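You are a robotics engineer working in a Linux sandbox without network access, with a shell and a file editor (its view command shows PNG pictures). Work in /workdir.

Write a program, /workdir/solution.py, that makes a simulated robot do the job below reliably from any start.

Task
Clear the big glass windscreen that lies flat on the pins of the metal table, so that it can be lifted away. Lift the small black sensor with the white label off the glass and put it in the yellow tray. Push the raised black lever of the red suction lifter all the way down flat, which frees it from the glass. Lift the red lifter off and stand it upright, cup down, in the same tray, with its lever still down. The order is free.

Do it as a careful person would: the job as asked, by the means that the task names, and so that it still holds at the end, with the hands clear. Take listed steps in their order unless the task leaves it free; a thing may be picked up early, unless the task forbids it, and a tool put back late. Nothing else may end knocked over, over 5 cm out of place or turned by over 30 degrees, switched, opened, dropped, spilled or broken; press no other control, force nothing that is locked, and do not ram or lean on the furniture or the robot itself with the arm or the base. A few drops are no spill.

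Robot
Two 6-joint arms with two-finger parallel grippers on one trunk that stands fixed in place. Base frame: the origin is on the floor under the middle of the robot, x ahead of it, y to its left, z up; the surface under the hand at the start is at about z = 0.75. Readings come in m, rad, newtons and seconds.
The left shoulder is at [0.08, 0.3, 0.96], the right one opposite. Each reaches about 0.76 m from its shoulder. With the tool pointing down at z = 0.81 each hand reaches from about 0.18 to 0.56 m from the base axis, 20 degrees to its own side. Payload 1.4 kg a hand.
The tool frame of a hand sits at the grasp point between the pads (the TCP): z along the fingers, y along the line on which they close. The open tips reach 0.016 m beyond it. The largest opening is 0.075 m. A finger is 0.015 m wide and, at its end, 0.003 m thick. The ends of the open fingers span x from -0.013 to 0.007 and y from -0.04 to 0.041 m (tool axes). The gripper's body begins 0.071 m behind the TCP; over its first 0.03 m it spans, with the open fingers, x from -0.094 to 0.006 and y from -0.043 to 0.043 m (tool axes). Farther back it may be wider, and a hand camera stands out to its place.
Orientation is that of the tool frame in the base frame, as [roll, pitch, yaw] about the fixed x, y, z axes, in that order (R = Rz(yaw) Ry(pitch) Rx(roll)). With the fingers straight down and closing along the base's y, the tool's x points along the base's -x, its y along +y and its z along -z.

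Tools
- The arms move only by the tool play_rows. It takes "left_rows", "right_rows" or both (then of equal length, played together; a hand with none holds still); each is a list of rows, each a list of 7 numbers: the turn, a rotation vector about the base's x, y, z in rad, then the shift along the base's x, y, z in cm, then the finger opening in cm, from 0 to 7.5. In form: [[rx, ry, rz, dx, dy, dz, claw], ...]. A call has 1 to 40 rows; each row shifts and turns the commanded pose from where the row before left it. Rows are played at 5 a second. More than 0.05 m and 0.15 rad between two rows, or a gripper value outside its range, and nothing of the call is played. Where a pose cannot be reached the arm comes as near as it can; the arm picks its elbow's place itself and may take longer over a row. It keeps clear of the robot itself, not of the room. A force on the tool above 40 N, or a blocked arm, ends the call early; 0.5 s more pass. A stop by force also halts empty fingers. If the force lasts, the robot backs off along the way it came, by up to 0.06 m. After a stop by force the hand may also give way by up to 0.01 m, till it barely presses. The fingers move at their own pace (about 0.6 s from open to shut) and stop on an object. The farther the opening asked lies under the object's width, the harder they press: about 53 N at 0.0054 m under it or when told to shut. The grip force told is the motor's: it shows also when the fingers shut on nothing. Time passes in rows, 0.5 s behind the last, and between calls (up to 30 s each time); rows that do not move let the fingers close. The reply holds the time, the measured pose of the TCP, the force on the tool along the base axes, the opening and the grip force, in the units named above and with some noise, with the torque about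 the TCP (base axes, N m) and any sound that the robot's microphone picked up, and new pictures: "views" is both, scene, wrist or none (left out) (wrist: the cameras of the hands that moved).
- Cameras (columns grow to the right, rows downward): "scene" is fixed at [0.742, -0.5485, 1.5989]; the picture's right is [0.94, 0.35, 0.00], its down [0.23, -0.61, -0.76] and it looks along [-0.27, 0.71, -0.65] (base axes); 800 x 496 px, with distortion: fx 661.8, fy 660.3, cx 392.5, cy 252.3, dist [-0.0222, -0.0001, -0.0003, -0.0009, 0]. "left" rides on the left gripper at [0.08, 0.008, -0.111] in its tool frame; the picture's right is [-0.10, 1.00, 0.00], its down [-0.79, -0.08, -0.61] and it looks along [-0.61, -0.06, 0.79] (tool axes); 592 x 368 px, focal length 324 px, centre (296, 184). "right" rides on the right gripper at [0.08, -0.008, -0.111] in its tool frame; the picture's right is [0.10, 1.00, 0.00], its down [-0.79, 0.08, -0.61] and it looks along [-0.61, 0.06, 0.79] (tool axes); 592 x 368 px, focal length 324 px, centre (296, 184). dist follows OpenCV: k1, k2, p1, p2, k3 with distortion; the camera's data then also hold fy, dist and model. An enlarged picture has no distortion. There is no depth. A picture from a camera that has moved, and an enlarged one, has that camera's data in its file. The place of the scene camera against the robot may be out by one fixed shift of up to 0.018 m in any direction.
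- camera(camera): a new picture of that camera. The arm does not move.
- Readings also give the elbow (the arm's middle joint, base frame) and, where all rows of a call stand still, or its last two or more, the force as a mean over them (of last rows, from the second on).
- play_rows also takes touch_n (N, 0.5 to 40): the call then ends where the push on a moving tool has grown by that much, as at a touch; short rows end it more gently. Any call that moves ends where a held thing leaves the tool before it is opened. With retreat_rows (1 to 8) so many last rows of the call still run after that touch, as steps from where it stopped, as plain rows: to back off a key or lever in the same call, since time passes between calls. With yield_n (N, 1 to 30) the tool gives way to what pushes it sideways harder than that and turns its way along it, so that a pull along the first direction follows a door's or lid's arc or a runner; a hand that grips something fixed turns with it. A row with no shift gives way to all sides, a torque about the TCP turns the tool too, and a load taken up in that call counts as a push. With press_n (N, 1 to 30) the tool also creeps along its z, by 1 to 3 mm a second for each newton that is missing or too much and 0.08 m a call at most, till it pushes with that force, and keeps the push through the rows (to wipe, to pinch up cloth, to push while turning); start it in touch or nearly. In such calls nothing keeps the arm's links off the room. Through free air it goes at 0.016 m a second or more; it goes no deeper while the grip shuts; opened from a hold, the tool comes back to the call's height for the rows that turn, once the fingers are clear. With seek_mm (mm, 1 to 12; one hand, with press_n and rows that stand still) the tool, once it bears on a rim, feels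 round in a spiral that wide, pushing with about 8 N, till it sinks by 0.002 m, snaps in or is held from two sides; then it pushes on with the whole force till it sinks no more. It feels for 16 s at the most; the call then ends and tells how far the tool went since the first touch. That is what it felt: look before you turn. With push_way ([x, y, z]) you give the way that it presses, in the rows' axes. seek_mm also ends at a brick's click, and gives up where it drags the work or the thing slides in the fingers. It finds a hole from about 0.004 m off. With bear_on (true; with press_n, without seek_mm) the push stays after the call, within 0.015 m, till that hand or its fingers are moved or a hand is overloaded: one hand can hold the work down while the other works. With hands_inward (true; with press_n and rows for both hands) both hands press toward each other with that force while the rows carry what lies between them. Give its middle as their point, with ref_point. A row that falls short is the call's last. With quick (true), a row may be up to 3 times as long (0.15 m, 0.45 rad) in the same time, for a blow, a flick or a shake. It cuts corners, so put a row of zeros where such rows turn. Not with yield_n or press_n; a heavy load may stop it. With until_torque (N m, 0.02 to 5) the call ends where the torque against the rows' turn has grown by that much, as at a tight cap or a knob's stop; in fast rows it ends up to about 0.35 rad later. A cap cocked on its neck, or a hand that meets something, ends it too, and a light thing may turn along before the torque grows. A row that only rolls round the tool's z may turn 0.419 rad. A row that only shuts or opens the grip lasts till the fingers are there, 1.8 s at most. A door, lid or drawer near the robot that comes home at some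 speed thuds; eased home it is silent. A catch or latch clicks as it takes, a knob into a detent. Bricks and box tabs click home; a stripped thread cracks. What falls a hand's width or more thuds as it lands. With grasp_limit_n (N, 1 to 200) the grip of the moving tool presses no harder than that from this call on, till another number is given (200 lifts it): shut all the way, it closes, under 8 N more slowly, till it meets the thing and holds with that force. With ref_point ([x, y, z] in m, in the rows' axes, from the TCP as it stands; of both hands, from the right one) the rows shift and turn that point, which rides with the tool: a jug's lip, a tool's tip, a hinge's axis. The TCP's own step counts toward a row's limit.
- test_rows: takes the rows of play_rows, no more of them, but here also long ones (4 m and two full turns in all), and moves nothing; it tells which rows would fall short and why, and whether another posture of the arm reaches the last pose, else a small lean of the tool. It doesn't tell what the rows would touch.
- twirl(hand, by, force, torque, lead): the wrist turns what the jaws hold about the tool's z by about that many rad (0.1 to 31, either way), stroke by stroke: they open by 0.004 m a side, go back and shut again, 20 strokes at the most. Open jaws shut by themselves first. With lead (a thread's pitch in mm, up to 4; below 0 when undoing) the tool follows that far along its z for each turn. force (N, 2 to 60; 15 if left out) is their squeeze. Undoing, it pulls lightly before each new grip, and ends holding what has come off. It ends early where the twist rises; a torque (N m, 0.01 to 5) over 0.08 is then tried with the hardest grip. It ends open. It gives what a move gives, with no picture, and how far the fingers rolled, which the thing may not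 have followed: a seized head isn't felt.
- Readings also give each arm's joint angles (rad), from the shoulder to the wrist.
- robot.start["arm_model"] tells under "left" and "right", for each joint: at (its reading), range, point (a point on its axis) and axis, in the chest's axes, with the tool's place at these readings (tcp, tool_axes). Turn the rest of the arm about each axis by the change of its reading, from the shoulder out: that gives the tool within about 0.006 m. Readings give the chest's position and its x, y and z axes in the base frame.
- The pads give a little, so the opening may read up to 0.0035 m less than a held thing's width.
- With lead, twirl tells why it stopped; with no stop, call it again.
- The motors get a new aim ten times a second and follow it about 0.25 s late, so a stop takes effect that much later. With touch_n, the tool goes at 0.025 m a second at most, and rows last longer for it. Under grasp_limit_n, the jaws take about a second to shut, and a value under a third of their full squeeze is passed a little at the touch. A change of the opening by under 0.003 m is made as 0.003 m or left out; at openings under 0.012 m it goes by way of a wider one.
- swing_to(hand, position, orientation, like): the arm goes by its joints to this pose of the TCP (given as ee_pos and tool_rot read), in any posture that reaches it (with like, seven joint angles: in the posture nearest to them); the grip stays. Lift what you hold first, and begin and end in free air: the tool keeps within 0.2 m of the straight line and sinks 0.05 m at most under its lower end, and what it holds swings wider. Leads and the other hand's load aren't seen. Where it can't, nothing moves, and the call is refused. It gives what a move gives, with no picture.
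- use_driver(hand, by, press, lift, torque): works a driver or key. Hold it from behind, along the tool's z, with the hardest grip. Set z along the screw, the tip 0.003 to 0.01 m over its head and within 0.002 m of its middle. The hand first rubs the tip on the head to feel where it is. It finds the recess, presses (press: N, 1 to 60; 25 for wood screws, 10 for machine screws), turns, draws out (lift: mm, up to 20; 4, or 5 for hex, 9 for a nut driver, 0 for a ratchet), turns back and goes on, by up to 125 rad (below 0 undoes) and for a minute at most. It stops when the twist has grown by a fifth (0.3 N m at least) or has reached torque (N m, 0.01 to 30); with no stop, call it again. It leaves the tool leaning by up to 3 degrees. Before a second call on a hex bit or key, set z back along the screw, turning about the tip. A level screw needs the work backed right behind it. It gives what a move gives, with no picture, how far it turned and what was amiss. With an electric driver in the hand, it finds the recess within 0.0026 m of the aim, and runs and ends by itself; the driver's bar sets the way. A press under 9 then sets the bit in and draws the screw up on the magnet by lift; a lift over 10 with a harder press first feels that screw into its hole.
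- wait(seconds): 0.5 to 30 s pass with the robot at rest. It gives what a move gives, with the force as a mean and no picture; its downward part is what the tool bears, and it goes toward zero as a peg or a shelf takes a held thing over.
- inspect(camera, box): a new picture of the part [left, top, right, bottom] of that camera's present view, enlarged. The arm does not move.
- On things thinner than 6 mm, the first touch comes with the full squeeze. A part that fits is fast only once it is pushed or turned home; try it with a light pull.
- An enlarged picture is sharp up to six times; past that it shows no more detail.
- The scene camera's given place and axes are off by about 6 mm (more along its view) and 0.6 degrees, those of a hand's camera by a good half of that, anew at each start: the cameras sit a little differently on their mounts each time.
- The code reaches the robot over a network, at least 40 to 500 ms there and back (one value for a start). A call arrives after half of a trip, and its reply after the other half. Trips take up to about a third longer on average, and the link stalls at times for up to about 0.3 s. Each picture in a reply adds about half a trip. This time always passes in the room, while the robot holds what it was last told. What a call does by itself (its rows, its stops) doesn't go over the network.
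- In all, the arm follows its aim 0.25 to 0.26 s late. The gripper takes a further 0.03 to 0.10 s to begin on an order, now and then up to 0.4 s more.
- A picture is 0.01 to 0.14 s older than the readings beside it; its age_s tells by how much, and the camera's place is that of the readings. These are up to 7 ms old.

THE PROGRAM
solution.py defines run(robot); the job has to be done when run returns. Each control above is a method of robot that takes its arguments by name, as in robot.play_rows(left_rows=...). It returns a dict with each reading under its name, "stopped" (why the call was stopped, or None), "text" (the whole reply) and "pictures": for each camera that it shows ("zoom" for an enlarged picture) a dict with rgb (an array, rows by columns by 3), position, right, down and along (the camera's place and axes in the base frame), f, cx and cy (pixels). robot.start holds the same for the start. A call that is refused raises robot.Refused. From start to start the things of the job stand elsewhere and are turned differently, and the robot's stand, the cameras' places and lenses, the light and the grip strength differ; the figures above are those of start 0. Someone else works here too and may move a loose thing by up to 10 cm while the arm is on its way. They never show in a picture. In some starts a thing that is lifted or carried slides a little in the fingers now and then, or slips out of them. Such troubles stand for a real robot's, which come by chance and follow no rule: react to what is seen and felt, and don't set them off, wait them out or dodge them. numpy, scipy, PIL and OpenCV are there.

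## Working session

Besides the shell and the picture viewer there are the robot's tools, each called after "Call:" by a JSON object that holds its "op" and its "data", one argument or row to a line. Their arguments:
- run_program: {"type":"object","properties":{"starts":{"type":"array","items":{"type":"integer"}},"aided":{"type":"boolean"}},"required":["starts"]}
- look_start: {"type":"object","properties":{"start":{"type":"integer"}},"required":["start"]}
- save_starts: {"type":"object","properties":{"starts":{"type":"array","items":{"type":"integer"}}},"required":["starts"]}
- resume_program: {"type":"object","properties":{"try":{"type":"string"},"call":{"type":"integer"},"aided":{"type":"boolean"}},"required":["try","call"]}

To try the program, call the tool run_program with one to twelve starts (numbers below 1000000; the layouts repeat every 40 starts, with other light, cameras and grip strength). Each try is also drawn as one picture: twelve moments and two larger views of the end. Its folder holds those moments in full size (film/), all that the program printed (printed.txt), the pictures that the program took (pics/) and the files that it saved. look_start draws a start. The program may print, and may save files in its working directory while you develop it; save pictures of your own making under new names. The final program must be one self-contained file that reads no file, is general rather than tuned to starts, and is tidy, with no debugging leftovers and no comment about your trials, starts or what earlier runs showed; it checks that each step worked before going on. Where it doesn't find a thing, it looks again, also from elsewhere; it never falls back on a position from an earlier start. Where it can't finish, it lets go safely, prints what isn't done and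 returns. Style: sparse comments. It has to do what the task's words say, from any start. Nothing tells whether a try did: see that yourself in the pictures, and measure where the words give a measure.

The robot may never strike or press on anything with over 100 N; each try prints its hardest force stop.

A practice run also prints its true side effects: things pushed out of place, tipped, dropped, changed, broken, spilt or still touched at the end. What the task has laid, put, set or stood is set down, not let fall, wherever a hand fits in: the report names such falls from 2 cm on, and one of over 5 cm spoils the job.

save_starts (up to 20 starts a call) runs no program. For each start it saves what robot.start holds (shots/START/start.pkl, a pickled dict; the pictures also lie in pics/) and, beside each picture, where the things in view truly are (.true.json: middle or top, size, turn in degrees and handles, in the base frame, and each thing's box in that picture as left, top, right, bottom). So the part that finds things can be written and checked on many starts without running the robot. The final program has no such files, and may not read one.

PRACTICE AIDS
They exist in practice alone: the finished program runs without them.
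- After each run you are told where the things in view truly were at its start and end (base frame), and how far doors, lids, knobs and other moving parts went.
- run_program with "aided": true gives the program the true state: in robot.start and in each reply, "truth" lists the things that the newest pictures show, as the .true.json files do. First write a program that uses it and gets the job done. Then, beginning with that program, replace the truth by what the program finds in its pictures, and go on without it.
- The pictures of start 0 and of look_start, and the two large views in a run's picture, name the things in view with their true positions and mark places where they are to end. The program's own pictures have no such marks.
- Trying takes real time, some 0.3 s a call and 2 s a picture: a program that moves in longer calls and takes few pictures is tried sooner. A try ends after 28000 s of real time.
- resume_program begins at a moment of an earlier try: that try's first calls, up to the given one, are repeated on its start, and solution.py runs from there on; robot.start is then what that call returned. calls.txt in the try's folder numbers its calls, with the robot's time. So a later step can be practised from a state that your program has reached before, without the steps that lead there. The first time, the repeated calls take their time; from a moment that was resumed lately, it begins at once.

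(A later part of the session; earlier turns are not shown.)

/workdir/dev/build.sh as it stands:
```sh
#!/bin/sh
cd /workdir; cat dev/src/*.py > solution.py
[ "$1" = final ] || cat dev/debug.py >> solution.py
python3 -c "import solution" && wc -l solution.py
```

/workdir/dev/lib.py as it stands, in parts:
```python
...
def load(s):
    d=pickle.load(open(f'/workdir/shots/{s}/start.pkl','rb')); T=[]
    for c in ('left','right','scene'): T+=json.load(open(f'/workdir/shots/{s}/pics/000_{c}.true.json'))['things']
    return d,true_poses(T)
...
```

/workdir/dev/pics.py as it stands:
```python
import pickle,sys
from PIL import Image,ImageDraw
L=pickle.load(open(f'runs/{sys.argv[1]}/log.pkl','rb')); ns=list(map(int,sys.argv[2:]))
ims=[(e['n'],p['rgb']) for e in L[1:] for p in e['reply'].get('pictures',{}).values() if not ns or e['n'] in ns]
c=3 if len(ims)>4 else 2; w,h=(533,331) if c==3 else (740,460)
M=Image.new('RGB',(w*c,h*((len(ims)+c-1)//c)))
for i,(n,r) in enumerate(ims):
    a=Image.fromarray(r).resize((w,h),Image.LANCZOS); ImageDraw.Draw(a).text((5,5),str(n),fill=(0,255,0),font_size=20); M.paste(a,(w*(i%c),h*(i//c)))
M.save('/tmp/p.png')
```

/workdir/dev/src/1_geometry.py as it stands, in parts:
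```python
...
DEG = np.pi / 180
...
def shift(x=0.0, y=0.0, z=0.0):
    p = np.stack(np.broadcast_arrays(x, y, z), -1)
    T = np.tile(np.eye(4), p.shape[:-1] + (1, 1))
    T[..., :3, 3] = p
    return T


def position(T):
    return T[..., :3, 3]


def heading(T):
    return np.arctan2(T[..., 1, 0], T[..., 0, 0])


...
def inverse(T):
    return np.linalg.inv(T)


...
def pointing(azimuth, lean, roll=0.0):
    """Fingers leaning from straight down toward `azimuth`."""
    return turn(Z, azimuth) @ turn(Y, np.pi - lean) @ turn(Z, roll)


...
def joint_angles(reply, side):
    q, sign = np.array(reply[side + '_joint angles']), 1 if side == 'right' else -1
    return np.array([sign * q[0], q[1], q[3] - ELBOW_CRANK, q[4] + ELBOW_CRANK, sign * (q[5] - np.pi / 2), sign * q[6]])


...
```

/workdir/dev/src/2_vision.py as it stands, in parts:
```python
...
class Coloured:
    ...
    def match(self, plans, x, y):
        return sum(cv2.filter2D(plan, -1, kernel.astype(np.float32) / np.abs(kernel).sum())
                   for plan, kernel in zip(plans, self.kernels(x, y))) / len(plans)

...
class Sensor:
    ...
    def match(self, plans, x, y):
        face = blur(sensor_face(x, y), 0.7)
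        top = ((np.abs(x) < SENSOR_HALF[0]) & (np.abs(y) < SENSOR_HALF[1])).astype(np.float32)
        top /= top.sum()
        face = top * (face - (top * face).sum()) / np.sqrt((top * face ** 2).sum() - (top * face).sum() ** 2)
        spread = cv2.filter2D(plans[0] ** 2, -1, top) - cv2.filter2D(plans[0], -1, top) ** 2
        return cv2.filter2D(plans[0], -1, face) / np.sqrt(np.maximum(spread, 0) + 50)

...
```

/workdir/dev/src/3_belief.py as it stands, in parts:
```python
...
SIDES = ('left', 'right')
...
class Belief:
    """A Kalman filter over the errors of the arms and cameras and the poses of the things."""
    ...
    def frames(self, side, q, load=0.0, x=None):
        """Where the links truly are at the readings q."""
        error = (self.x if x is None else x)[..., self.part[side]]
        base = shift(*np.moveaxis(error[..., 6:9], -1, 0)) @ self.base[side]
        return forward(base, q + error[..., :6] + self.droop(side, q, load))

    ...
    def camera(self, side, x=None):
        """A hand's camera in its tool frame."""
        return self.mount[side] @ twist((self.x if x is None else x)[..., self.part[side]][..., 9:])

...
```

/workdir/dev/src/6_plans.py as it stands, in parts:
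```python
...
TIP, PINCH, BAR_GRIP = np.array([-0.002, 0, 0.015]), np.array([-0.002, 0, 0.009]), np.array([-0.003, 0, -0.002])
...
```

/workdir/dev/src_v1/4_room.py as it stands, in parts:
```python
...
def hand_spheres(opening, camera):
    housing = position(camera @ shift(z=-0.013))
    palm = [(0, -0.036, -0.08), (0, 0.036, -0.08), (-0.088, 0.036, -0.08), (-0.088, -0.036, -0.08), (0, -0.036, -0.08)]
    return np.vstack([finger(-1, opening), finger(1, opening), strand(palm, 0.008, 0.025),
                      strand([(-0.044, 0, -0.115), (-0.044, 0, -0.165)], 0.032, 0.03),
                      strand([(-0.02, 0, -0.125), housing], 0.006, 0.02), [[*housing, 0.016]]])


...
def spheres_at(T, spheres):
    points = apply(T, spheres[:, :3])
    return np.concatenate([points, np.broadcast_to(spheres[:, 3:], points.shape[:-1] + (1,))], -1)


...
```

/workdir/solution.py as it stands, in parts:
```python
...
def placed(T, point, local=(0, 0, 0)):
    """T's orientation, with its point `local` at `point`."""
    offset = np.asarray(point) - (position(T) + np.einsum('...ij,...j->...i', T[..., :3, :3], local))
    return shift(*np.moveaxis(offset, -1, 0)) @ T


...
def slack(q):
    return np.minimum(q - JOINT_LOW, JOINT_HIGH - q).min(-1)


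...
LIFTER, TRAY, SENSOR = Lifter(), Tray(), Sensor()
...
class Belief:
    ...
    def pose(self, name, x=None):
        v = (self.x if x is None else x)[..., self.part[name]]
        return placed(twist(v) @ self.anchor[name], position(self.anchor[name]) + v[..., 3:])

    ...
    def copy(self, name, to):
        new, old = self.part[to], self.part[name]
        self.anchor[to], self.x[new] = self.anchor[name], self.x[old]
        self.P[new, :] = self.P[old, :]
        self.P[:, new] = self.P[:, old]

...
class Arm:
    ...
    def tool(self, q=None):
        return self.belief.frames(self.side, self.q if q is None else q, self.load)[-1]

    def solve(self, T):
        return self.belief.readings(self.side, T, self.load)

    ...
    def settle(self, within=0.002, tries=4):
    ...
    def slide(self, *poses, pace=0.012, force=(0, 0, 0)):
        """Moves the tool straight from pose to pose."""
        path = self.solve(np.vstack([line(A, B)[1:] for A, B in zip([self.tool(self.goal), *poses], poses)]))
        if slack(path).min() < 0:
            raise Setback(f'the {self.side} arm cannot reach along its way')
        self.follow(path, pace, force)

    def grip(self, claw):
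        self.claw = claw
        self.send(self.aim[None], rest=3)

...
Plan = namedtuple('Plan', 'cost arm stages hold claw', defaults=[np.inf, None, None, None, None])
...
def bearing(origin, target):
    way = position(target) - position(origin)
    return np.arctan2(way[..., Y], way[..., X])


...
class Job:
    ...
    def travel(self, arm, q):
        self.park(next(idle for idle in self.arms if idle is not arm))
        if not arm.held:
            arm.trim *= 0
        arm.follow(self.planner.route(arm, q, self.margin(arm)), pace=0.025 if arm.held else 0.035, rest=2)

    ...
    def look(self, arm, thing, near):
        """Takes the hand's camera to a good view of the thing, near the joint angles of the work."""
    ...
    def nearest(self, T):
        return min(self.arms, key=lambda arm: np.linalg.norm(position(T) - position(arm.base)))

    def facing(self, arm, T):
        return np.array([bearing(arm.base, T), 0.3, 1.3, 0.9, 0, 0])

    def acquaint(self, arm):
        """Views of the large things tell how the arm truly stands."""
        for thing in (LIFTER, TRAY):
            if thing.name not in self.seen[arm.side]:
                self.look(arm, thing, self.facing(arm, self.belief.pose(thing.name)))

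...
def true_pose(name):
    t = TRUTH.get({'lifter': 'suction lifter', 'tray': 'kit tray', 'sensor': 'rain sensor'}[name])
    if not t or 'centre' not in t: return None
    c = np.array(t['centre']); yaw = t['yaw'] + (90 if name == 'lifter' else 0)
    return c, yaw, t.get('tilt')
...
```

Call:
{"op": "run_program", "data": {
  "starts": [0,27,34,10,13,16,39,35],
  "aided": true
}}

```text
start 0: the program ran to its end; ended at 266 s after 80 calls; force stops 0; side effects: none; picture: runs/019_start0/film.png
truly, at the start (base frame, m): rain sensor middle [0.784, -0.043, 0.98], turned 12.0 degrees; kit tray top [0.369, 0.077, 0.754], turned -63.0 degrees; red lifter lever middle [0.704, 0.106, 1.014], turned to 51.9 degrees (shut 0.0, open 52.0); suction lifter middle [0.72, 0.106, 1.005], turned -90.0 degrees; near stop roller middle [0.594, -0.19, 0.901], turned to 0.0 degrees (shut 0.0, open 360.0); kit tray middle [0.369, 0.077, 0.767], turned -63.0 degrees; far stop roller middle [0.594, -0.56, 0.901], turned to 0.0 degrees (shut 0.0, open 360.0)
truly, at the end (base frame, m): rain sensor middle [0.784, -0.043, 0.98], turned 12.0 degrees; kit tray top [0.37, 0.076, 0.754], turned -63.0 degrees; red lifter lever middle [0.369, 0.071, 0.791], turned to -0.0 degrees (shut 0.0, open 52.0); suction lifter middle [0.377, 0.045, 0.802], turned -162.0 degrees
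truly, parts that move: red lifter lever turns from 0 (shut) to 52 (open) degrees: 51.9 at the start, -0 to 51.9 on the way, -0 at the end; near stop roller turns from 0 (shut) to 360 (open) degrees: 0 at the start, 0 to 0 on the way, 0 at the end; far stop roller turns from 0 (shut) to 360 (open) degrees: 0 at the start, 0 to 0 on the way, 0 at the end; glass feeler slides from 0 (shut) to 25 (open) mm: 10.8 at the start, 10.8 to 10.8 on the way, 10.8 at the end
Setback: the left arm was stopped: stopped in row 6 (left hand): the arm was blocked; the commanded pose is now the measured one.
Setback: the right arm cannot get at the sensor.
Setback: the right arm cannot get at the sensor.
Setback: the right arm cannot get at the sensor.
Setback: the right arm cannot get at the sensor.
Setback: the right arm cannot get at the sensor.
Setback: the right arm cannot get at the sensor.
Setback: the right arm cannot get at the sensor.
Setback: the right arm cannot get at the sensor.
Setback: the right arm cannot get at the sensor.
Not done: the sensor does not stand in the tray
calls 80 time 265.5 cpu 38

start 27: the program ran to its end; ended at 1005 s after 406 calls; force stops 0; side effects: none; picture: runs/019_start27/film.png
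truly, at the start (base frame, m): rain sensor middle [0.767, 0.001, 0.98], turned -5.0 degrees; kit tray top [0.355, 0.179, 0.754], turned -115.0 degrees; red lifter lever middle [0.654, 0.156, 1.014], turned to 51.9 degrees (shut 0.0, open 52.0); suction lifter middle [0.67, 0.156, 1.005], turned -90.0 degrees; kit tray middle [0.355, 0.179, 0.767], turned -115.0 degrees; near stop roller middle [0.544, -0.14, 0.901], turned to 0.0 degrees (shut 0.0, open 360.0); far stop roller middle [0.544, -0.51, 0.901], turned to 0.0 degrees (shut 0.0, open 360.0); glass feeler middle [0.79, 0.47, 0.88], slid to 0.0108 (shut 0.0, open 0.025)
truly, at the end (base frame, m): rain sensor middle [0.274, -0.034, 0.761], turned 41.0 degrees; red lifter lever middle [0.363, 0.183, 0.791], turned to -0.0 degrees (shut 0.0, open 52.0); suction lifter middle [0.374, 0.208, 0.802], turned -23.0 degrees; far stop roller middle [0.544, -0.51, 0.901], turned to 0.0 degrees (shut 0.0, open 360.0)
truly, parts that move: red lifter lever turns from 0 (shut) to 52 (open) degrees: 51.9 at the start, -0 to 51.9 on the way, -0 at the end; near stop roller turns from 0 (shut) to 360 (open) degrees: 0 at the start, 0 to 0 on the way, 0 at the end; far stop roller turns from 0 (shut) to 360 (open) degrees: 0 at the start, 0 to 0 on the way, 0 at the end; glass feeler slides from 0 (shut) to 25 (open) mm: 10.8 at the start, 10.8 to 10.8 on the way, 10.8 at the end
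Setback: the left arm cannot get at the sensor.
Setback: the sensor met something on its way down.
Setback: the sensor met something on its way down.
Setback: the sensor met something on its way down.
Setback: the sensor met something on its way down.
Setback: the sensor met something on its way down.
Setback: the sensor met something on its way down.
Setback: the sensor met something on its way down.
Setback: the sensor met something on its way down.
Setback: the sensor met something on its way down.
Not done: the sensor does not stand in the tray
calls 406 time 1004.4 cpu 67

start 34: the program ran to its end; ended at 1462 s after 585 calls; force stops 0; side effects: none; picture: runs/019_start34/film.png
truly, at the start (base frame, m): rain sensor middle [0.774, 0.028, 0.978], turned 74.0 degrees; kit tray top [0.366, 0.103, 0.754], turned -9.0 degrees; red lifter lever middle [0.654, 0.156, 1.014], turned to 51.9 degrees (shut 0.0, open 52.0); suction lifter middle [0.67, 0.156, 1.005], turned -90.0 degrees; near stop roller middle [0.544, -0.14, 0.901], turned to 0.0 degrees (shut 0.0, open 360.0); kit tray middle [0.366, 0.103, 0.767], turned -9.0 degrees; far stop roller middle [0.544, -0.51, 0.901], turned to 0.0 degrees (shut 0.0, open 360.0); glass feeler middle [0.79, 0.47, 0.88], slid to 0.0108 (shut 0.0, open 0.025)
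truly, at the end (base frame, m): rain sensor middle [0.745, 0.047, 0.977], turned 76.0 degrees; kit tray top [0.367, 0.103, 0.754], turned -9.0 degrees; red lifter lever middle [0.371, 0.095, 0.791], turned to -0.0 degrees (shut 0.0, open 52.0); suction lifter middle [0.397, 0.102, 0.802], turned -74.0 degrees
truly, parts that move: red lifter lever turns from 0 (shut) to 52 (open) degrees: 51.9 at the start, -0 to 51.9 on the way, -0 at the end; near stop roller turns from 0 (shut) to 360 (open) degrees: 0 at the start, 0 to 0 on the way, 0 at the end; far stop roller turns from 0 (shut) to 360 (open) degrees: 0 at the start, 0 to 0 on the way, 0 at the end; glass feeler slides from 0 (shut) to 25 (open) mm: 10.8 at the start, 10.8 to 10.8 on the way, 10.8 at the end
Not done: the sensor does not stand in the tray
calls 585 time 1461.4 cpu 232

start 10: the program ran to its end; ended at 354 s after 129 calls; force stops 0; side effects: none; picture: runs/019_start10/film.png
truly, at the start (base frame, m): rain sensor middle [0.775, -0.146, 0.983], turned 123.0 degrees; kit tray top [0.349, -0.053, 0.754], turned -87.0 degrees; red lifter lever middle [0.654, 0.056, 1.014], turned to 51.9 degrees (shut 0.0, open 52.0); suction lifter middle [0.67, 0.056, 1.005], turned -90.0 degrees; near stop roller middle [0.544, -0.24, 0.901], turned to 0.0 degrees (shut 0.0, open 360.0); kit tray middle [0.349, -0.053, 0.767], turned -87.0 degrees; far stop roller middle [0.544, -0.61, 0.901], turned to 0.0 degrees (shut 0.0, open 360.0)
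truly, at the end (base frame, m): rain sensor middle [0.324, 0.005, 0.765], turned 104.0 degrees; kit tray top [0.352, -0.054, 0.754], turned -87.0 degrees; red lifter lever middle [0.333, -0.085, 0.791], turned to -0.0 degrees (shut 0.0, open 52.0); suction lifter middle [0.36, -0.084, 0.802], turned -89.0 degrees; far stop roller middle [0.544, -0.61, 0.901], turned to 0.0 degrees (shut 0.0, open 360.0)
truly, parts that move: red lifter lever turns from 0 (shut) to 52 (open) degrees: 51.9 at the start, -0 to 51.9 on the way, -0 at the end; near stop roller turns from 0 (shut) to 360 (open) degrees: 0 at the start, 0 to 0 on the way, 0 at the end; far stop roller turns from 0 (shut) to 360 (open) degrees: 0 at the start, 0 to 0 on the way, 0 at the end; glass feeler slides from 0 (shut) to 25 (open) mm: 10.8 at the start, 10.8 to 10.8 on the way, 10.8 at the end
Done.
calls 129 time 353.5 cpu 47

start 13: the program ran to its end; ended at 567 s after 164 calls; force stops 0; side effects: none; picture: runs/019_start13/film.png
truly, at the start (base frame, m): rain sensor middle [0.737, 0.063, 0.979], turned -111.0 degrees; kit tray top [0.403, 0.262, 0.754], turned -7.0 degrees; red lifter lever middle [0.604, 0.206, 1.014], turned to 51.9 degrees (shut 0.0, open 52.0); suction lifter middle [0.62, 0.206, 1.005], turned -90.0 degrees; kit tray middle [0.403, 0.262, 0.767], turned -7.0 degrees; far stop roller middle [0.494, -0.46, 0.901], turned to 0.0 degrees (shut 0.0, open 360.0); near stop roller middle [0.494, -0.09, 0.901], turned to 0.0 degrees (shut 0.0, open 360.0)
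truly, at the end (base frame, m): rain sensor middle [0.728, 0.063, 0.979], turned -111.0 degrees; kit tray top [0.408, 0.261, 0.754], turned -7.0 degrees; red lifter lever middle [0.414, 0.267, 0.791], turned to -0.0 degrees (shut 0.0, open 52.0); suction lifter middle [0.437, 0.252, 0.802], turned -123.0 degrees
truly, parts that move: red lifter lever turns from 0 (shut) to 52 (open) degrees: 51.9 at the start, -0 to 51.9 on the way, -0 at the end; far stop roller turns from 0 (shut) to 360 (open) degrees: 0 at the start, 0 to 0 on the way, 0 at the end; near stop roller turns from 0 (shut) to 360 (open) degrees: 0 at the start, 0 to 0 on the way, 0 at the end; glass feeler slides from 0 (shut) to 25 (open) mm: 10.8 at the start, 10.8 to 10.8 on the way, 10.8 at the end
Setback: the left arm finds no clear way.
Setback: the left arm was stopped: stopped in row 5 (left hand): the arm was blocked (hand on something outside); the commanded pose is now the measured one.
Setback: the left arm finds no clear way.
Setback: the left arm finds no clear way.
Setback: the left arm finds no clear way.
Setback: the left arm finds no clear way.
Setback: the left arm finds no clear way.
Setback: the left arm finds no clear way.
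Setback: the left arm finds no clear way.
Setback: the left arm finds no clear way.
Setback: the left arm finds no clear way.
Setback: the left arm finds no clear way.
Setback: the left arm finds no clear way.
Not done: the sensor does not stand in the tray
calls 164 time 566.4 cpu 243

start 16: the program ran to its end; ended at 337 s after 121 calls; force stops 0; side effects: none; picture: runs/019_start16/film.png
truly, at the start (base frame, m): rain sensor middle [0.726, -0.014, 0.981], turned 70.0 degrees; kit tray top [0.411, 0.037, 0.754], turned -2.0 degrees; red lifter lever middle [0.654, 0.156, 1.014], turned to 51.9 degrees (shut 0.0, open 52.0); suction lifter middle [0.67, 0.156, 1.005], turned -90.0 degrees; near stop roller middle [0.544, -0.14, 0.901], turned to 0.0 degrees (shut 0.0, open 360.0); far stop roller middle [0.544, -0.51, 0.901], turned to 0.0 degrees (shut 0.0, open 360.0); kit tray middle [0.411, 0.037, 0.767], turned -2.0 degrees; glass feeler middle [0.79, 0.47, 0.88], slid to 0.0108 (shut 0.0, open 0.025)
truly, at the end (base frame, m): rain sensor middle [0.352, 0.063, 0.765], turned -13.0 degrees; kit tray top [0.412, 0.037, 0.754], turned -2.0 degrees; red lifter lever middle [0.417, 0.026, 0.791], turned to -0.0 degrees (shut 0.0, open 52.0); suction lifter middle [0.444, 0.026, 0.802], turned -91.0 degrees; far stop roller middle [0.544, -0.51, 0.901], turned to 0.0 degrees (shut 0.0, open 360.0)
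truly, parts that move: red lifter lever turns from 0 (shut) to 52 (open) degrees: 51.9 at the start, -0 to 51.9 on the way, -0 at the end; near stop roller turns from 0 (shut) to 360 (open) degrees: 0 at the start, 0 to 0 on the way, 0 at the end; far stop roller turns from 0 (shut) to 360 (open) degrees: 0 at the start, 0 to 0 on the way, 0 at the end; glass feeler slides from 0 (shut) to 25 (open) mm: 10.8 at the start, 10.8 to 10.8 on the way, 10.8 at the end
Done.
calls 121 time 336.9 cpu 47

start 39: the program ran to its end; ended at 416 s after 141 calls; force stops 0; side effects: none; picture: runs/019_start39/film.png
truly, at the start (base frame, m): rain sensor middle [0.773, -0.189, 0.985], turned 112.0 degrees; kit tray top [0.339, 0.136, 0.754], turned 99.0 degrees; red lifter lever middle [0.654, 0.056, 1.014], turned to 51.9 degrees (shut 0.0, open 52.0); suction lifter middle [0.67, 0.056, 1.005], turned -90.0 degrees; near stop roller middle [0.544, -0.24, 0.901], turned to 0.0 degrees (shut 0.0, open 360.0); kit tray middle [0.339, 0.136, 0.767], turned 99.0 degrees; glass feeler middle [0.79, 0.37, 0.88], slid to 0.0108 (shut 0.0, open 0.025)
truly, at the end (base frame, m): rain sensor middle [0.379, 0.088, 0.765], turned 110.0 degrees; kit tray top [0.34, 0.136, 0.754], turned 99.0 degrees; red lifter lever middle [0.308, 0.149, 0.791], turned to -0.0 degrees (shut 0.0, open 52.0); suction lifter middle [0.332, 0.161, 0.802], turned -61.0 degrees
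truly, parts that move: red lifter lever turns from 0 (shut) to 52 (open) degrees: 51.9 at the start, -0 to 51.9 on the way, -0 at the end; near stop roller turns from 0 (shut) to 360 (open) degrees: 0 at the start, 0 to 0.2 on the way, 0.2 at the end; glass feeler slides from 0 (shut) to 25 (open) mm: 10.8 at the start, 10.8 to 10.8 on the way, 10.8 at the end; far stop roller turns from 0 (shut) to 360 (open) degrees: 0 at the start, 0 to 0 on the way, 0 at the end
Done.
calls 141 time 415.8 cpu 60

start 35: the program ran to its end; ended at 261 s after 99 calls; force stops 0; side effects: none; picture: runs/019_start35/film.png
truly, at the start (base frame, m): rain sensor middle [0.582, -0.355, 0.985], turned 36.0 degrees; kit tray top [0.532, 0.124, 0.754], turned -117.0 degrees; red lifter lever middle [0.715, -0.14, 1.014], turned to 51.9 degrees (shut 0.0, open 52.0); suction lifter middle [0.725, -0.152, 1.005], turned -135.0 degrees; far stop roller middle [0.165, -0.533, 0.901], turned to 0.0 degrees (shut 0.0, open 360.0); near stop roller middle [0.427, -0.272, 0.901], turned to 0.0 degrees (shut 0.0, open 360.0); kit tray middle [0.532, 0.124, 0.767], turned -117.0 degrees
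truly, at the end (base frame, m): rain sensor middle [0.538, 0.07, 0.765], turned 90.0 degrees; kit tray top [0.53, 0.127, 0.754], turned -116.0 degrees; red lifter lever middle [0.518, 0.148, 0.791], turned to -0.0 degrees (shut 0.0, open 52.0); suction lifter middle [0.541, 0.162, 0.802], turned -59.0 degrees; far stop roller middle [0.165, -0.533, 0.901], turned to 0.0 degrees (shut 0.0, open 360.0); near stop roller middle [0.427, -0.272, 0.901], turned to 0.0 degrees (shut 0.0, open 360.0); black-edged windscreen middle [0.695, -0.687, 0.937], turned 135.0 degrees
truly, parts that move: red lifter lever turns from 0 (shut) to 52 (open) degrees: 51.9 at the start, -0 to 51.9 on the way, -0 at the end; far stop roller turns from 0 (shut) to 360 (open) degrees: 0 at the start, 0 to 0 on the way, 0 at the end; near stop roller turns from 0 (shut) to 360 (open) degrees: 0 at the start, 0 to 0 on the way, 0 at the end; glass feeler slides from 0 (shut) to 25 (open) mm: 10.8 at the start, 10.8 to 10.8 on the way, 10.8 at the end
Setback: the right arm was stopped: stopped in row 10 (right hand): the arm was blocked; the commanded pose is now the measured one.
Setback: the right arm was stopped: stopped in row 7 (right hand): the arm was blocked; the commanded pose is now the measured one.
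Setback: the right arm was stopped: stopped in row 7 (right hand): the arm was blocked; the commanded pose is now the measured one.
Setback: the right arm was stopped: stopped in row 7 (right hand): the arm was blocked; the commanded pose is now the measured one.
Setback: the right arm was stopped: stopped in row 7 (right hand): the arm was blocked; the commanded pose is now the measured one.
Done.
calls 99 time 260.3 cpu 11
```

```bash
cd /workdir; e(){ grep -v "lever seen\|settle" runs/019_start$1/events.txt | sed 's/ l \[.*//; s/  */ /g' | cut -c1-150; }; e 0 | sed -n '1,22p;48,66p'; echo; e 35 | grep -n -B7 -A3 STOP | head -60
```

```text
 0 0.0 sight lifter scene ok NEW 1.00/1.0 d [nan nan nan] range 0.92 err [5 9 0 0]
 0 0.0 sight tray scene ok NEW 1.00/1.0 d [nan nan nan] range 1.13 err [-3 19 0 0]
 0 0.0 sight sensor scene ok NEW 1.07/1.0 -0.03/1.0 0.01/1.0 -0.50/1.0 d [nan nan nan] range 0.82 err [ 6 13 -1 0]
 4 17.9 PUSH_LEVER
 4 17.9 LOOK lifter
 6 29.6 travel left miss [ 0 -1 0] lean 73 q [-0.29 0.42 0.92 0.5 0. 1.55] s [784 -43 980] y12 t4
 7 29.6 sight lifter hand ok 1.00/1.0 d [36. 21. 12.5] range 0.34 err [ 4 -1 0 0]
 7 29.6 sight sensor hand MISS -0.51/1.0 d [0. 0. 0.] range 0.45 err [ 5 -2 -1 0]
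 7 29.6 LOOK tray
 8 37.0 travel left miss [-2 -1 -5] lean 2 q [-0.53 0.46 1.59 0.98 -0.02 0.35] s [784 -43 980] y12 t4
 9 37.0 sight tray hand ok 0.94/1.0 d [-2.6 6.4 7.9] range 0.26 err [-3 -4 0 0]
 9 37.0 LOOK lifter
 11 47.8 travel left miss [1 0 3] lean 61 q [-0.23 0.66 0.64 0.67 0.03 -1.77] s [784 -43 980] y12 t4
 12 47.8 sight lifter hand ok 1.00/1.0 d [-2.3 4.3 3.6] range 0.28 err [ 4 -1 0 -1]
 12 47.8 APPROACH cost 0.0 lean 55
 13 49.8 grip 0 0.0 s [784 -43 980] y12 t4
 14 51.8 travel left miss [ 2 1 -10] lean 54 q [-0.2 0.68 0.74 0.68 0.13 -1.61] s [784 -43 980] y12 t4
 15 51.8 sight lifter hand ok 1.00/1.0 d [-0.6 1.4 -0.6] range 0.24 err [ 4 0 1 -1]
 16 53.4 slide [ 1 0 -9] [ 681 115 1065] s [784 -43 980] y12 t4
 18 57.6 slide [-3 -3 13] [ 676 109 1060] s [784 -43 980] y12 t4
 19 59.7 slide [-8 -6 0] [ 664 105 1041] s [784 -43 980] y12 t4
 20 62.1 ['heard: click']
 40 104.6 spot [26 -6 4] yaw -8 tilt 0 tray err [-2 -4 0 0]
 41 107.4 slide [-3 -1 -1] [366 42 850] HELD[-3 0 1] s [784 -43 980] y12 t4
 43 110.7 slide [1 0 4] [370 43 840] HELD[-3 2 1] s [784 -43 980] y12 t4
 46 115.0 grip 0.048 0.0478 s [784 -43 980] y12 t4
 47 117.8 slide [ 0 0 -1] [360 84 852] s [784 -43 980] y12 t4
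 47 117.8 LOOK lifter
 48 122.1 travel left miss [-1 -1 0] lean 70 q [-0.18 0.32 2.35 -0.58 0.95 -1.51] s [784 -43 980] y12 t4
 49 122.1 sight lifter hand ok 1.00/1.0 d [-1.2 -2.2 -0.8] range 0.26 err [-4 -2 1 0]
 49 122.1 sight sensor hand MISS -2.28/1.0 d [0. 0. 0.] range 0.56 err [ 5 -6 0 0]
 49 122.1 FETCH_SENSOR
 49 122.1 LOOK lifter
 53 146.4 travel right miss [-2 -1 -4] lean 17 q [ 0.82 0.37 1.34 1.15 0.08 -0.18] s [784 -43 980] y12 t4
 54 146.4 sight lifter hand ok 1.00/1.0 d [ -7.2 -11.5 0.3] range 0.32 err [-2 -2 1 0]
 54 146.4 sight tray hand ok 0.91/1.0 d [ 1.5 -2.6 -1.2] range 0.33 err [ 0 -2 0 0]
 54 146.4 LOOK sensor
 56 157.7 travel right miss [ 0 0 -1] lean 92 q [ 0.25 0.84 1.06 -0.33 -0.47 -1.75] s [784 -43 980] y12 t4
 57 157.7 sight sensor hand ok -1.02/1.0 -0.15/1.0 -0.21/1.0 -0.21/1.0 d [ 6.2 6.5 11.6] range 0.24 err [ 7 0 -1 -1]
 57 157.7 SETBACK in fetch_sensor the right arm cannot get at the sensor
 57 157.7 FETCH_SENSOR

64- 67 184.8 slide [-1 -1 -1] [ 726 -164 1086] HELD[ 2 -5 0] s [540 68 765] y89 t0 tray[46 33]
65- 67 184.8 PLACE_LIFTER
66- 67 184.8 APPROACH cost 2.4 lean 67
67- 68 193.2 travel right miss [0 0 1] lean 67 q [ 0.69 0.89 1.14 -0.06 -0.61 -1.62] HELD[ 2 -1 3] s [540 68 765] y89 t0 tray[46 33]
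68- 69 193.2 hold [-0.3 7.8 1.3] [-6.9 0.5 -1. ]
69- 69 193.2 sight tray hand MISS 1.00/0.1 d [0. 0. 0.] range 0.22 err [3 0 0 1]
70- 70 193.2 sight tray scene ok 1.00/1.0 d [-0.7 -0.6 2.9] range 1.64 err [3 1 0 1]
71: 71 198.1 STOP stopped in row 10 (right hand): the arm was blocked; the commanded pose is now the measured one
72- 72 199.2 SETBACK in approach the right arm was stopped: stopped in row 10 (right hand): the arm was blocked; the commanded pose is now the measured o
73- 72 199.2 SETBACK in place_lifter the right arm was stopped: stopped in row 10 (right hand): the arm was blocked; the commanded pose is now the measur
74- 72 199.2 PLACE_LIFTER
75- 72 199.2 APPROACH cost 2.4 lean 73
76: 73 202.1 STOP stopped in row 7 (right hand): the arm was blocked; the commanded pose is now the measured one
77- 74 203.2 SETBACK in approach the right arm was stopped: stopped in row 7 (right hand): the arm was blocked; the commanded pose is now the measured on
78- 74 203.2 SETBACK in place_lifter the right arm was stopped: stopped in row 7 (right hand): the arm was blocked; the commanded pose is now the measure
79- 74 203.2 PLACE_LIFTER
80- 74 203.2 APPROACH cost 2.4 lean 73
81: 75 206.1 STOP stopped in row 7 (right hand): the arm was blocked; the commanded pose is now the measured one
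82- 76 207.2 SETBACK in approach the right arm was stopped: stopped in row 7 (right hand): the arm was blocked; the commanded pose is now the measured on
83- 76 207.2 SETBACK in place_lifter the right arm was stopped: stopped in row 7 (right hand): the arm was blocked; the commanded pose is now the measure
84- 76 207.2 PLACE_LIFTER
85- 76 207.2 APPROACH cost 2.4 lean 73
86: 77 210.2 STOP stopped in row 7 (right hand): the arm was blocked; the commanded pose is now the measured one
87- 78 211.4 SETBACK in approach the right arm was stopped: stopped in row 7 (right hand): the arm was blocked; the commanded pose is now the measured on
88- 78 211.4 SETBACK in place_lifter the right arm was stopped: stopped in row 7 (right hand): the arm was blocked; the commanded pose is now the measure
89- 78 211.4 PLACE_LIFTER
90- 78 211.4 APPROACH cost 2.4 lean 73
91: 79 214.3 STOP stopped in row 7 (right hand): the arm was blocked; the commanded pose is now the measured one
92- 80 215.4 SETBACK in approach the right arm was stopped: stopped in row 7 (right hand): the arm was blocked; the commanded pose is now the measured on
93- 80 215.4 SETBACK in place_lifter the right arm was stopped: stopped in row 7 (right hand): the arm was blocked; the commanded pose is now the measure
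94- 80 215.4 PLACE_LIFTER
```

```bash
cd /workdir; e(){ grep -v "lever seen\|settle" runs/019_start$1/events.txt | sed 's/ l \[.*//; s/  */ /g' | cut -c1-150; }; for s in 10 16 39 27 13 34; do echo == $s; e $s | awk '/APPROACH/{a=$0} /DRAG/{print a; n=5; next} n>0&&/slide/{n--; if(n==3||n==2) print}' | head -15; done
```

```text
== 10
 12 56.4 APPROACH cost 7.1 lean 67
 18 75.4 slide [1 2 2] [ 767 -148 1004] s [ 776 -146 983] y123 t2
 19 77.9 slide [2 3 2] [ 756 -146 1003] s [ 767 -145 983] y124 t2
 25 94.0 APPROACH cost 6.6 lean 66
 34 111.4 slide [-1 2 0] [ 758 -149 1002] s [ 766 -145 983] y124 t2
 35 118.7 slide [-2 3 2] [ 675 -144 1003] s [ 690 -142 983] y124 t2
 41 132.8 APPROACH cost 4.3 lean 61
 49 147.2 slide [ 0 -1 3] [ 722 -136 1001] s [ 690 -142 983] y124 t2
 50 153.8 slide [ 0 -4 2] [ 660 -173 1002] s [ 629 -176 984] y121 t2
== 16
 12 55.7 APPROACH cost 7.2 lean 71
 22 77.0 slide [-1 0 3] [ 713 -13 1001] s [726 -14 981] y70 t4
 23 79.7 slide [0 0 3] [ 701 -7 1002] s [716 -9 981] y70 t4
 29 99.4 APPROACH cost 6.5 lean 69
 34 112.6 slide [1 0 2] [ 707 -10 1001] s [717 -9 981] y70 t4
 35 118.5 slide [0 1 1] [661 12 999] s [674 16 979] y72 t4
== 39
 12 55.6 APPROACH cost 6.7 lean 69
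 22 80.2 slide [3 1 2] [ 766 -195 1003] s [ 774 -189 984] y112 t2
 23 83.0 slide [ 3 -1 5] [ 752 -203 1006] s [ 774 -189 985] y112 t2
 29 103.6 APPROACH cost 6.6 lean 72
 43 145.1 slide [0 0 3] [ 803 -182 1003] s [ 773 -189 985] y112 t2
 44 151.3 slide [0 0 1] [ 755 -204 1003] s [ 726 -207 985] y110 t2
 51 174.1 APPROACH cost 4.4 lean 68
 61 197.5 slide [4 2 2] [ 754 -195 1002] s [ 729 -207 987] y110 t5
 62 203.0 slide [2 4 2] [ 683 -204 1005] s [ 659 -219 986] y110 t2
== 27
 55 170.6 APPROACH cost 8.3 lean 72
 62 184.7 slide [ 1 -1 1] [751 15 998] s [768 1 980] y-5 t4
 63 187.6 slide [ 1 -2 1] [740 19 998] s [757 6 980] y-5 t4
 70 207.4 APPROACH cost 7.6 lean 68
 76 219.9 slide [2 0 0] [737 11 998] s [757 6 980] y-5 t4
 77 225.6 slide [ 1 1 -1] [698 28 996] s [721 21 978] y-6 t4
 83 238.8 APPROACH cost 5.5 lean 68
 89 252.3 slide [ 1 -2 4] [740 15 999] s [723 21 978] y-7 t4
 90 260.6 slide [ 0 1 -2] [648 57 992] s [630 61 976] y-6 t4
== 13
 16 74.8 APPROACH cost 7.6 lean 72
 26 101.3 slide [-1 -1 15] [ 731 61 1010] s [737 63 979] y-111 t4
 27 104.3 slide [-2 -7 13] [ 715 56 1008] s [737 63 979] y-111 t4
 33 123.9 APPROACH cost 7.6 lean 71
 46 169.2 slide [-2 -2 -8] [ 725 61 1012] s [737 63 979] y-111 t4
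 42 153.7 APPROACH cost 7.7 lean 73
 50 176.8 slide [-1 -1 7] [ 725 62 1002] s [737 63 979] y-111 t4
 51 179.4 slide [ 2 -2 7] [ 714 63 1003] s [735 63 979] y-111 t4
 59 217.9 APPROACH cost 7.5 lean 72
 67 241.4 slide [0 1 9] [ 734 64 1005] s [736 63 979] y-111 t4
 68 245.0 slide [ 3 -1 8] [ 716 63 1004] s [733 64 979] y-111 t4
 74 264.5 APPROACH cost 7.7 lean 70
 82 284.3 slide [ 0 -1 9] [ 724 65 1005] s [733 64 979] y-111 t4
 83 287.3 slide [ 5 -2 10] [ 714 66 1006] s [732 64 979] y-111 t4
 89 306.8 APPROACH cost 7.6 lean 70
== 34
 54 165.1 APPROACH cost 8.5 lean 73
 61 181.2 slide [0 1 2] [757 46 997] s [774 28 978] y74 t4
 62 184.7 slide [ 4 -1 1] [747 49 996] s [774 28 978] y74 t4
 68 200.3 APPROACH cost 8.6 lean 73
 73 211.9 slide [-2 0 2] [755 47 997] s [774 29 978] y74 t4
 74 215.2 slide [1 0 1] [744 53 996] s [764 33 978] y75 t4
 80 228.7 APPROACH cost 7.8 lean 72
 85 240.8 slide [-1 0 3] [745 47 998] s [764 33 978] y75 t4
 86 244.3 slide [2 0 3] [731 53 998] s [764 34 978] y75 t4
 92 259.4 APPROACH cost 7.8 lean 72
 98 272.9 slide [1 1 0] [747 51 996] s [764 34 978] y75 t4
 99 275.8 slide [2 0 1] [737 54 997] s [763 34 978] y75 t4
105 290.2 APPROACH cost 7.8 lean 71
114 309.4 slide [ 0 -2 0] [745 43 995] s [763 34 978] y75 t4
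115 312.4 slide [2 0 1] [736 49 996] s [762 34 978] y75 t4
```

```bash
cd /workdir; cat > dev/d1.py <<'E'
exec(open('dev/lib.py').read())
import re
for run in sys.argv[1:]:
    L=pickle.load(open(f'runs/{run}/log.pkl','rb')); E=open(f'runs/{run}/events.txt').read().split('\n'); by={e['n']:e for e in L[1:]}
    ns=[int(l.split()[0]) for l in E if 'DRAG_SENSOR' in l]; print(run)
    errs={s:np.array([float(x) for x in re.findall(r'-?\d+\.\d*',l)[1:]]) for l in E for s in SIDES if re.match(r' *\d+ +[\d.]+ %s \['%s,l)}
    b=Belief(L[0])
    for s in SIDES: b.x[b.part[s]]=errs[s]*np.r_[[DEG]*6,[.001]*3,[DEG]*3,[.001]*3]
    def S(n):
        for k in range(n,0,-1):
            for t in by[k]['reply'].get('truth') or []:
                if t['name']=='rain sensor': return np.array(t['centre'])
    for n in ns[:14]:
        side=[s for s in SIDES if s+'_rows' in by[n+1]['args']][0]; r=lambda k:by[n+k]['reply']
        T=[b.frames(side,joint_angles(r(k),side))[-1] for k in (1,2,3)]
        lean=np.degrees(np.arccos(-T[1][2,2])); az=np.arctan2(T[1][1,2],T[1][0,2]); roll=heading(inverse(pointing(az,lean*DEG))@T[1])/DEG
        sp=spheres_at(T[1],hand_spheres(0,b.camera(side))); body=sp[hand_spheres(0,b.camera(side))[:,2]<-0.05]; low=(body[:,2]-body[:,3]).min()
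        tip=position(T[1]@shift(*TIP)); u=np.array([np.cos(az),np.sin(az),0])
        d=position(T[2])-position(T[1]); print(' ',n,side[0],'lean %.0f roll %4.0f'%(lean,roll),'out %3.0f side %3.0f tipz %2.0f low %2.0f'%(1000*(tip-S(n+2))@u,1000*np.cross(u,tip-S(n+2))[2],1000*(tip[2]-S(n)[2]-0.011),1000*(low-S(n)[2]+0.011)),'moved %3.0f/%3.0f'%(1000*(S(n+3)-S(n+2))@d/np.linalg.norm(d),1000*np.linalg.norm(d)),'Fz',[r(k)[side+'_force'][2] for k in (0,1,2,3)],'elbow %.2f'%joint_angles(r(2),side)[2])
E
python3 dev/d1.py 019_start{34,39,13,27,10,16}
```

```text
019_start34
  59 l lean 73 roll   82 out -12 side   1 tipz  5 low 12 moved   0/ 11 Fz [-0.2, 1.1, 4.1, 2.7] elbow 0.40
  71 l lean 74 roll   87 out -14 side  -3 tipz  5 low 11 moved  11/ 13 Fz [0.6, 1.0, 4.4, 2.6] elbow 0.49
  83 l lean 72 roll   84 out -12 side  -3 tipz  6 low 14 moved   0/ 15 Fz [-0.7, 1.6, 5.1, 2.0] elbow 0.55
  96 l lean 73 roll   83 out -12 side   0 tipz  4 low 12 moved   1/ 10 Fz [-0.9, 2.1, 5.8, 3.0] elbow 0.56
  112 l lean 73 roll   87 out  -8 side  -6 tipz  5 low 12 moved   1/ 11 Fz [-0.3, 0.8, 3.8, 3.1] elbow 0.56
  129 l lean 70 roll  -93 out -10 side   5 tipz  4 low 12 moved   0/ 11 Fz [1.8, 0.8, 2.8, 3.4] elbow 0.54
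  145 l lean 71 roll   82 out -13 side  -1 tipz  5 low 15 moved   1/ 10 Fz [-0.6, 0.4, 5.4, 3.6] elbow 0.55
  158 l lean 70 roll   86 out  -6 side  -3 tipz  5 low 18 moved   0/  8 Fz [-1.4, 1.7, 2.8, 3.3] elbow 0.46
  173 l lean 70 roll   86 out -11 side   0 tipz  5 low 17 moved   0/  9 Fz [-0.9, 1.2, 4.2, 3.7] elbow 0.53
  186 l lean 72 roll   86 out  -9 side   0 tipz  5 low 14 moved   4/ 10 Fz [0.7, 0.9, 4.2, 2.8] elbow 0.58
  199 l lean 73 roll   84 out  -4 side  -1 tipz  4 low 12 moved   0/ 10 Fz [-0.8, 2.2, 4.5, 3.4] elbow 0.58
  212 l lean 72 roll   83 out  -8 side  -1 tipz  5 low 15 moved   0/  9 Fz [-2.1, 1.9, 5.0, 2.6] elbow 0.61
  225 l lean 70 roll   82 out  -7 side  -1 tipz  6 low 19 moved   0/  8 Fz [-1.5, 0.4, 2.2, 3.5] elbow 0.52
  240 l lean 72 roll   83 out  -7 side   3 tipz  6 low 15 moved   1/  9 Fz [2.0, 1.8, 4.0, 3.6] elbow 0.59
019_start39
  20 r lean 70 roll  -62 out   3 side  -3 tipz  2 low 18 moved   0/ 17 Fz [0.5, 2.0, 5.0, 3.2] elbow 0.67
  41 r lean 72 roll   88 out  47 side  -1 tipz -2 low  8 moved  50/ 53 Fz [0.1, 1.3, 1.2, 3.2] elbow 0.46
  59 r lean 68 roll  -60 out  42 side   3 tipz -1 low 18 moved  71/ 72 Fz [2.6, 2.5, 3.3, 3.4] elbow 0.75
019_start13
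  24 l lean 73 roll  -68 out   8 side   3 tipz 10 low 20 moved   0/ 16 Fz [1.7, 2.9, 6.7, 5.3] elbow 0.54
  37 l lean 73 roll  -69 out   5 side   3 tipz 11 low 20 moved   0/  1 Fz [-1.4, 2.5, -0.1, 0.5] elbow 0.61
  48 l lean 74 roll  -70 out   2 side   2 tipz  6 low 12 moved   2/ 11 Fz [0.6, 2.1, 4.0, 3.0] elbow 0.67
  65 l lean 72 roll  -70 out  12 side   5 tipz  7 low 18 moved   3/ 18 Fz [0.1, 1.2, 3.8, 3.4] elbow 0.49
  80 l lean 71 roll  -63 out   4 side   3 tipz  6 low 15 moved   1/ 10 Fz [-1.2, 1.8, 4.0, 3.9] elbow 0.55
  93 l lean 71 roll  -69 out  12 side   1 tipz  9 low 22 moved   0/ 17 Fz [0.8, 1.3, 4.6, 3.4] elbow 0.47
  109 l lean 70 roll  -76 out  13 side   2 tipz  7 low 20 moved   3/ 18 Fz [-0.4, 0.5, 3.3, 3.0] elbow 0.51
019_start27
  60 l lean 73 roll   86 out  -4 side -10 tipz -1 low  6 moved  12/ 12 Fz [0.2, 0.6, 3.3, 2.6] elbow 0.44
  74 l lean 68 roll  -93 out  -6 side  -5 tipz -3 low  8 moved  39/ 43 Fz [-0.6, 0.9, 2.6, 3.0] elbow 0.48
  87 l lean 69 roll  -91 out  30 side  -8 tipz -3 low 11 moved 101/103 Fz [-0.6, 0.3, 3.9, 3.1] elbow 0.53
019_start10
  16 r lean 68 roll  -92 out   3 side   4 tipz  2 low 16 moved   9/ 11 Fz [1.3, 2.3, 4.1, 2.9] elbow 0.61
  32 r lean 66 roll  -90 out   5 side   3 tipz  0 low 19 moved  76/ 83 Fz [-1.6, 2.3, 3.1, 2.1] elbow 0.67
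  47 r lean 61 roll  -75 out  45 side  -2 tipz -1 low 27 moved  70/ 72 Fz [-3.7, 0.9, 3.8, 4.1] elbow 0.70
019_start16
  20 l lean 72 roll  -84 out   1 side   2 tipz  4 low 14 moved  11/ 13 Fz [2.4, 1.5, 3.0, 2.5] elbow 0.65
  32 l lean 70 roll  -84 out   4 side   2 tipz  4 low 17 moved  50/ 51 Fz [0.0, 1.1, 5.5, 4.2] elbow 0.65
```

```bash
cd /workdir; cat > dev/x2.py <<'E'

class Quit(Exception): pass
def fetch_test(s):
    b = s.belief; arm = s.nearest(b.pose('sensor'))
    s.acquaint(arm); s.look(arm, SENSOR, s.facing(arm, b.pose('sensor'))); arm.grip(0)
    az = bearing(arm.base, b.pose('sensor')); u = np.array([np.cos(az), np.sin(az), 0])
    sense = lambda: true_pose('sensor')[0].copy()
    for lean, roll in ((71, 86), (71, -90), (71, -65), (68, 100)):
        O = pointing(az, lean * DEG, roll * DEG); out = []
        top = position(b.pose('sensor') @ shift(z=0.025)) - 0.006 * u
        try:
            s.look(arm, SENSOR, arm.solve(placed(O, top - 0.02 * u + [0, 0, 0.02], TIP)))
        except Setback as e: print(e); continue
        offset = position(b.pose('sensor') @ shift(z=0.011)) - sense()
        for N in (1.5, 4, 8, 13):
            top = sense() + offset + [0, 0, 0.014] - 0.004 * u
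            at = lambda d, z: placed(O, top + d * u + [0, 0, z], TIP)
            while slack(arm.solve(np.array([at(0, 0.015), at(0, 0)]))).min() < 0.08: top = top - 0.002 * u
            s.travel(arm, arm.solve(at(0, 0.015))); arm.settle(0.003, 1)
            arm.slide(at(0, 0.0), pace=0.005)
            arm.slide(at(0, 0), pace=0.005, force=(0, 0, -N))
            p1, t1 = sense(), position(arm.tool() @ shift(*TIP))
            arm.slide(at(-0.012, 0), pace=0.004, force=np.array([0, 0, -N]) - 0.8 * N * u)
            p2, t2 = sense(), position(arm.tool() @ shift(*TIP)); tl = true_pose('sensor')[2]
            arm.slide(at(-0.012, 0)); arm.slide(at(-0.012, 0.015))
            out.append('%3.0f/%3.0f o%.0f z%.0f t%d e%.2f' % (1000 * (p2 - p1) @ u, 1000 * (t2 - t1) @ u, 1000 * (t1 - p1 - offset) @ u, 1000 * (t1 - p1 - offset)[2] - 11, tl, arm.q[2]))
        print(lean, roll, ' | '.join(out))
    raise Quit
Job.fetch_sensor = fetch_test
Job.sensor_plan = lambda s, arms: Plan()
E
dev/build.sh; cat dev/x2.py >> solution.py; python3 dev/pics.py 019_start13 15 20 28 52; python3 - <<'E'
from PIL import Image
import glob
print(sorted(glob.glob('/workdir/runs/019_start13/film/*')))
E
grep -v "lever seen\|settle" runs/019_start13/events.txt | sed 's/ l \[.*//; s/  */ /g' | cut -c1-150 | grep -B6 -A3 STOP
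```

```text
1608 solution.py
['/workdir/runs/019_start13/film/00_0s.png', '/workdir/runs/019_start13/film/01_33s.png', '/workdir/runs/019_start13/film/02_57s.png', '/workdir/runs/019_start13/film/03_86s.png', '/workdir/runs/019_start13/film/04_124s.png', '/workdir/runs/019_start13/film/05_154s.png', '/workdir/runs/019_start13/film/06_186s.png', '/workdir/runs/019_start13/film/07_245s.png', '/workdir/runs/019_start13/film/08_307s.png', '/workdir/runs/019_start13/film/09_381s.png', '/workdir/runs/019_start13/film/10_495s.png', '/workdir/runs/019_start13/film/11_567s.png']
 34 131.4 travel left miss [-2 -1 2] lean 71 q [-0.36 1.01 0.53 0.45 -0.35 -1.28] s [737 63 979] y-111 t4
 35 131.4 sight sensor hand MISS -3.01/1.0 -0.04/1.0 -0.04/1.0 -0.04/1.0 d [0. 0. 0.] range 0.17 err [9 0 0 0]
 36 131.4 sight sensor scene ok 0.89/1.0 d [0.1 0.8 2.2] range 0.99 err [9 1 0 0]
 37 136.0 slide [-1 0 -1] [ 724 63 1020] s [737 63 979] y-111 t4
 37 136.0 DRAG_SENSOR
 38 138.6 slide [ 1 0 11] [ 726 63 1007] s [737 63 979] y-111 t4
 39 140.9 STOP stopped in row 5 (left hand): the arm was blocked (hand on something outside); the commanded pose is now the measured one
 40 141.9 SETBACK in drag_sensor the left arm was stopped: stopped in row 5 (left hand): the arm was blocked (hand on something outside); the commande
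 40 141.9 SETBACK in fetch_sensor the left arm was stopped: stopped in row 5 (left hand): the arm was blocked (hand on something outside); the command
 40 141.9 FETCH_SENSORTraceback (most recent call last):
    fh = fp.fileno()
         ^^^^^^^^^
AttributeError: '_idat' object has no attribute 'fileno'

During handling of the above exception, another exception occurred:

Traceback (most recent call last):
  File "/workdir/dev/pics.py", line 9, in <module>
    M.save('/tmp/p.png')
    ~~~~~~^^^^^^^^^^^^^^
ValueError: cannot write empty image
```

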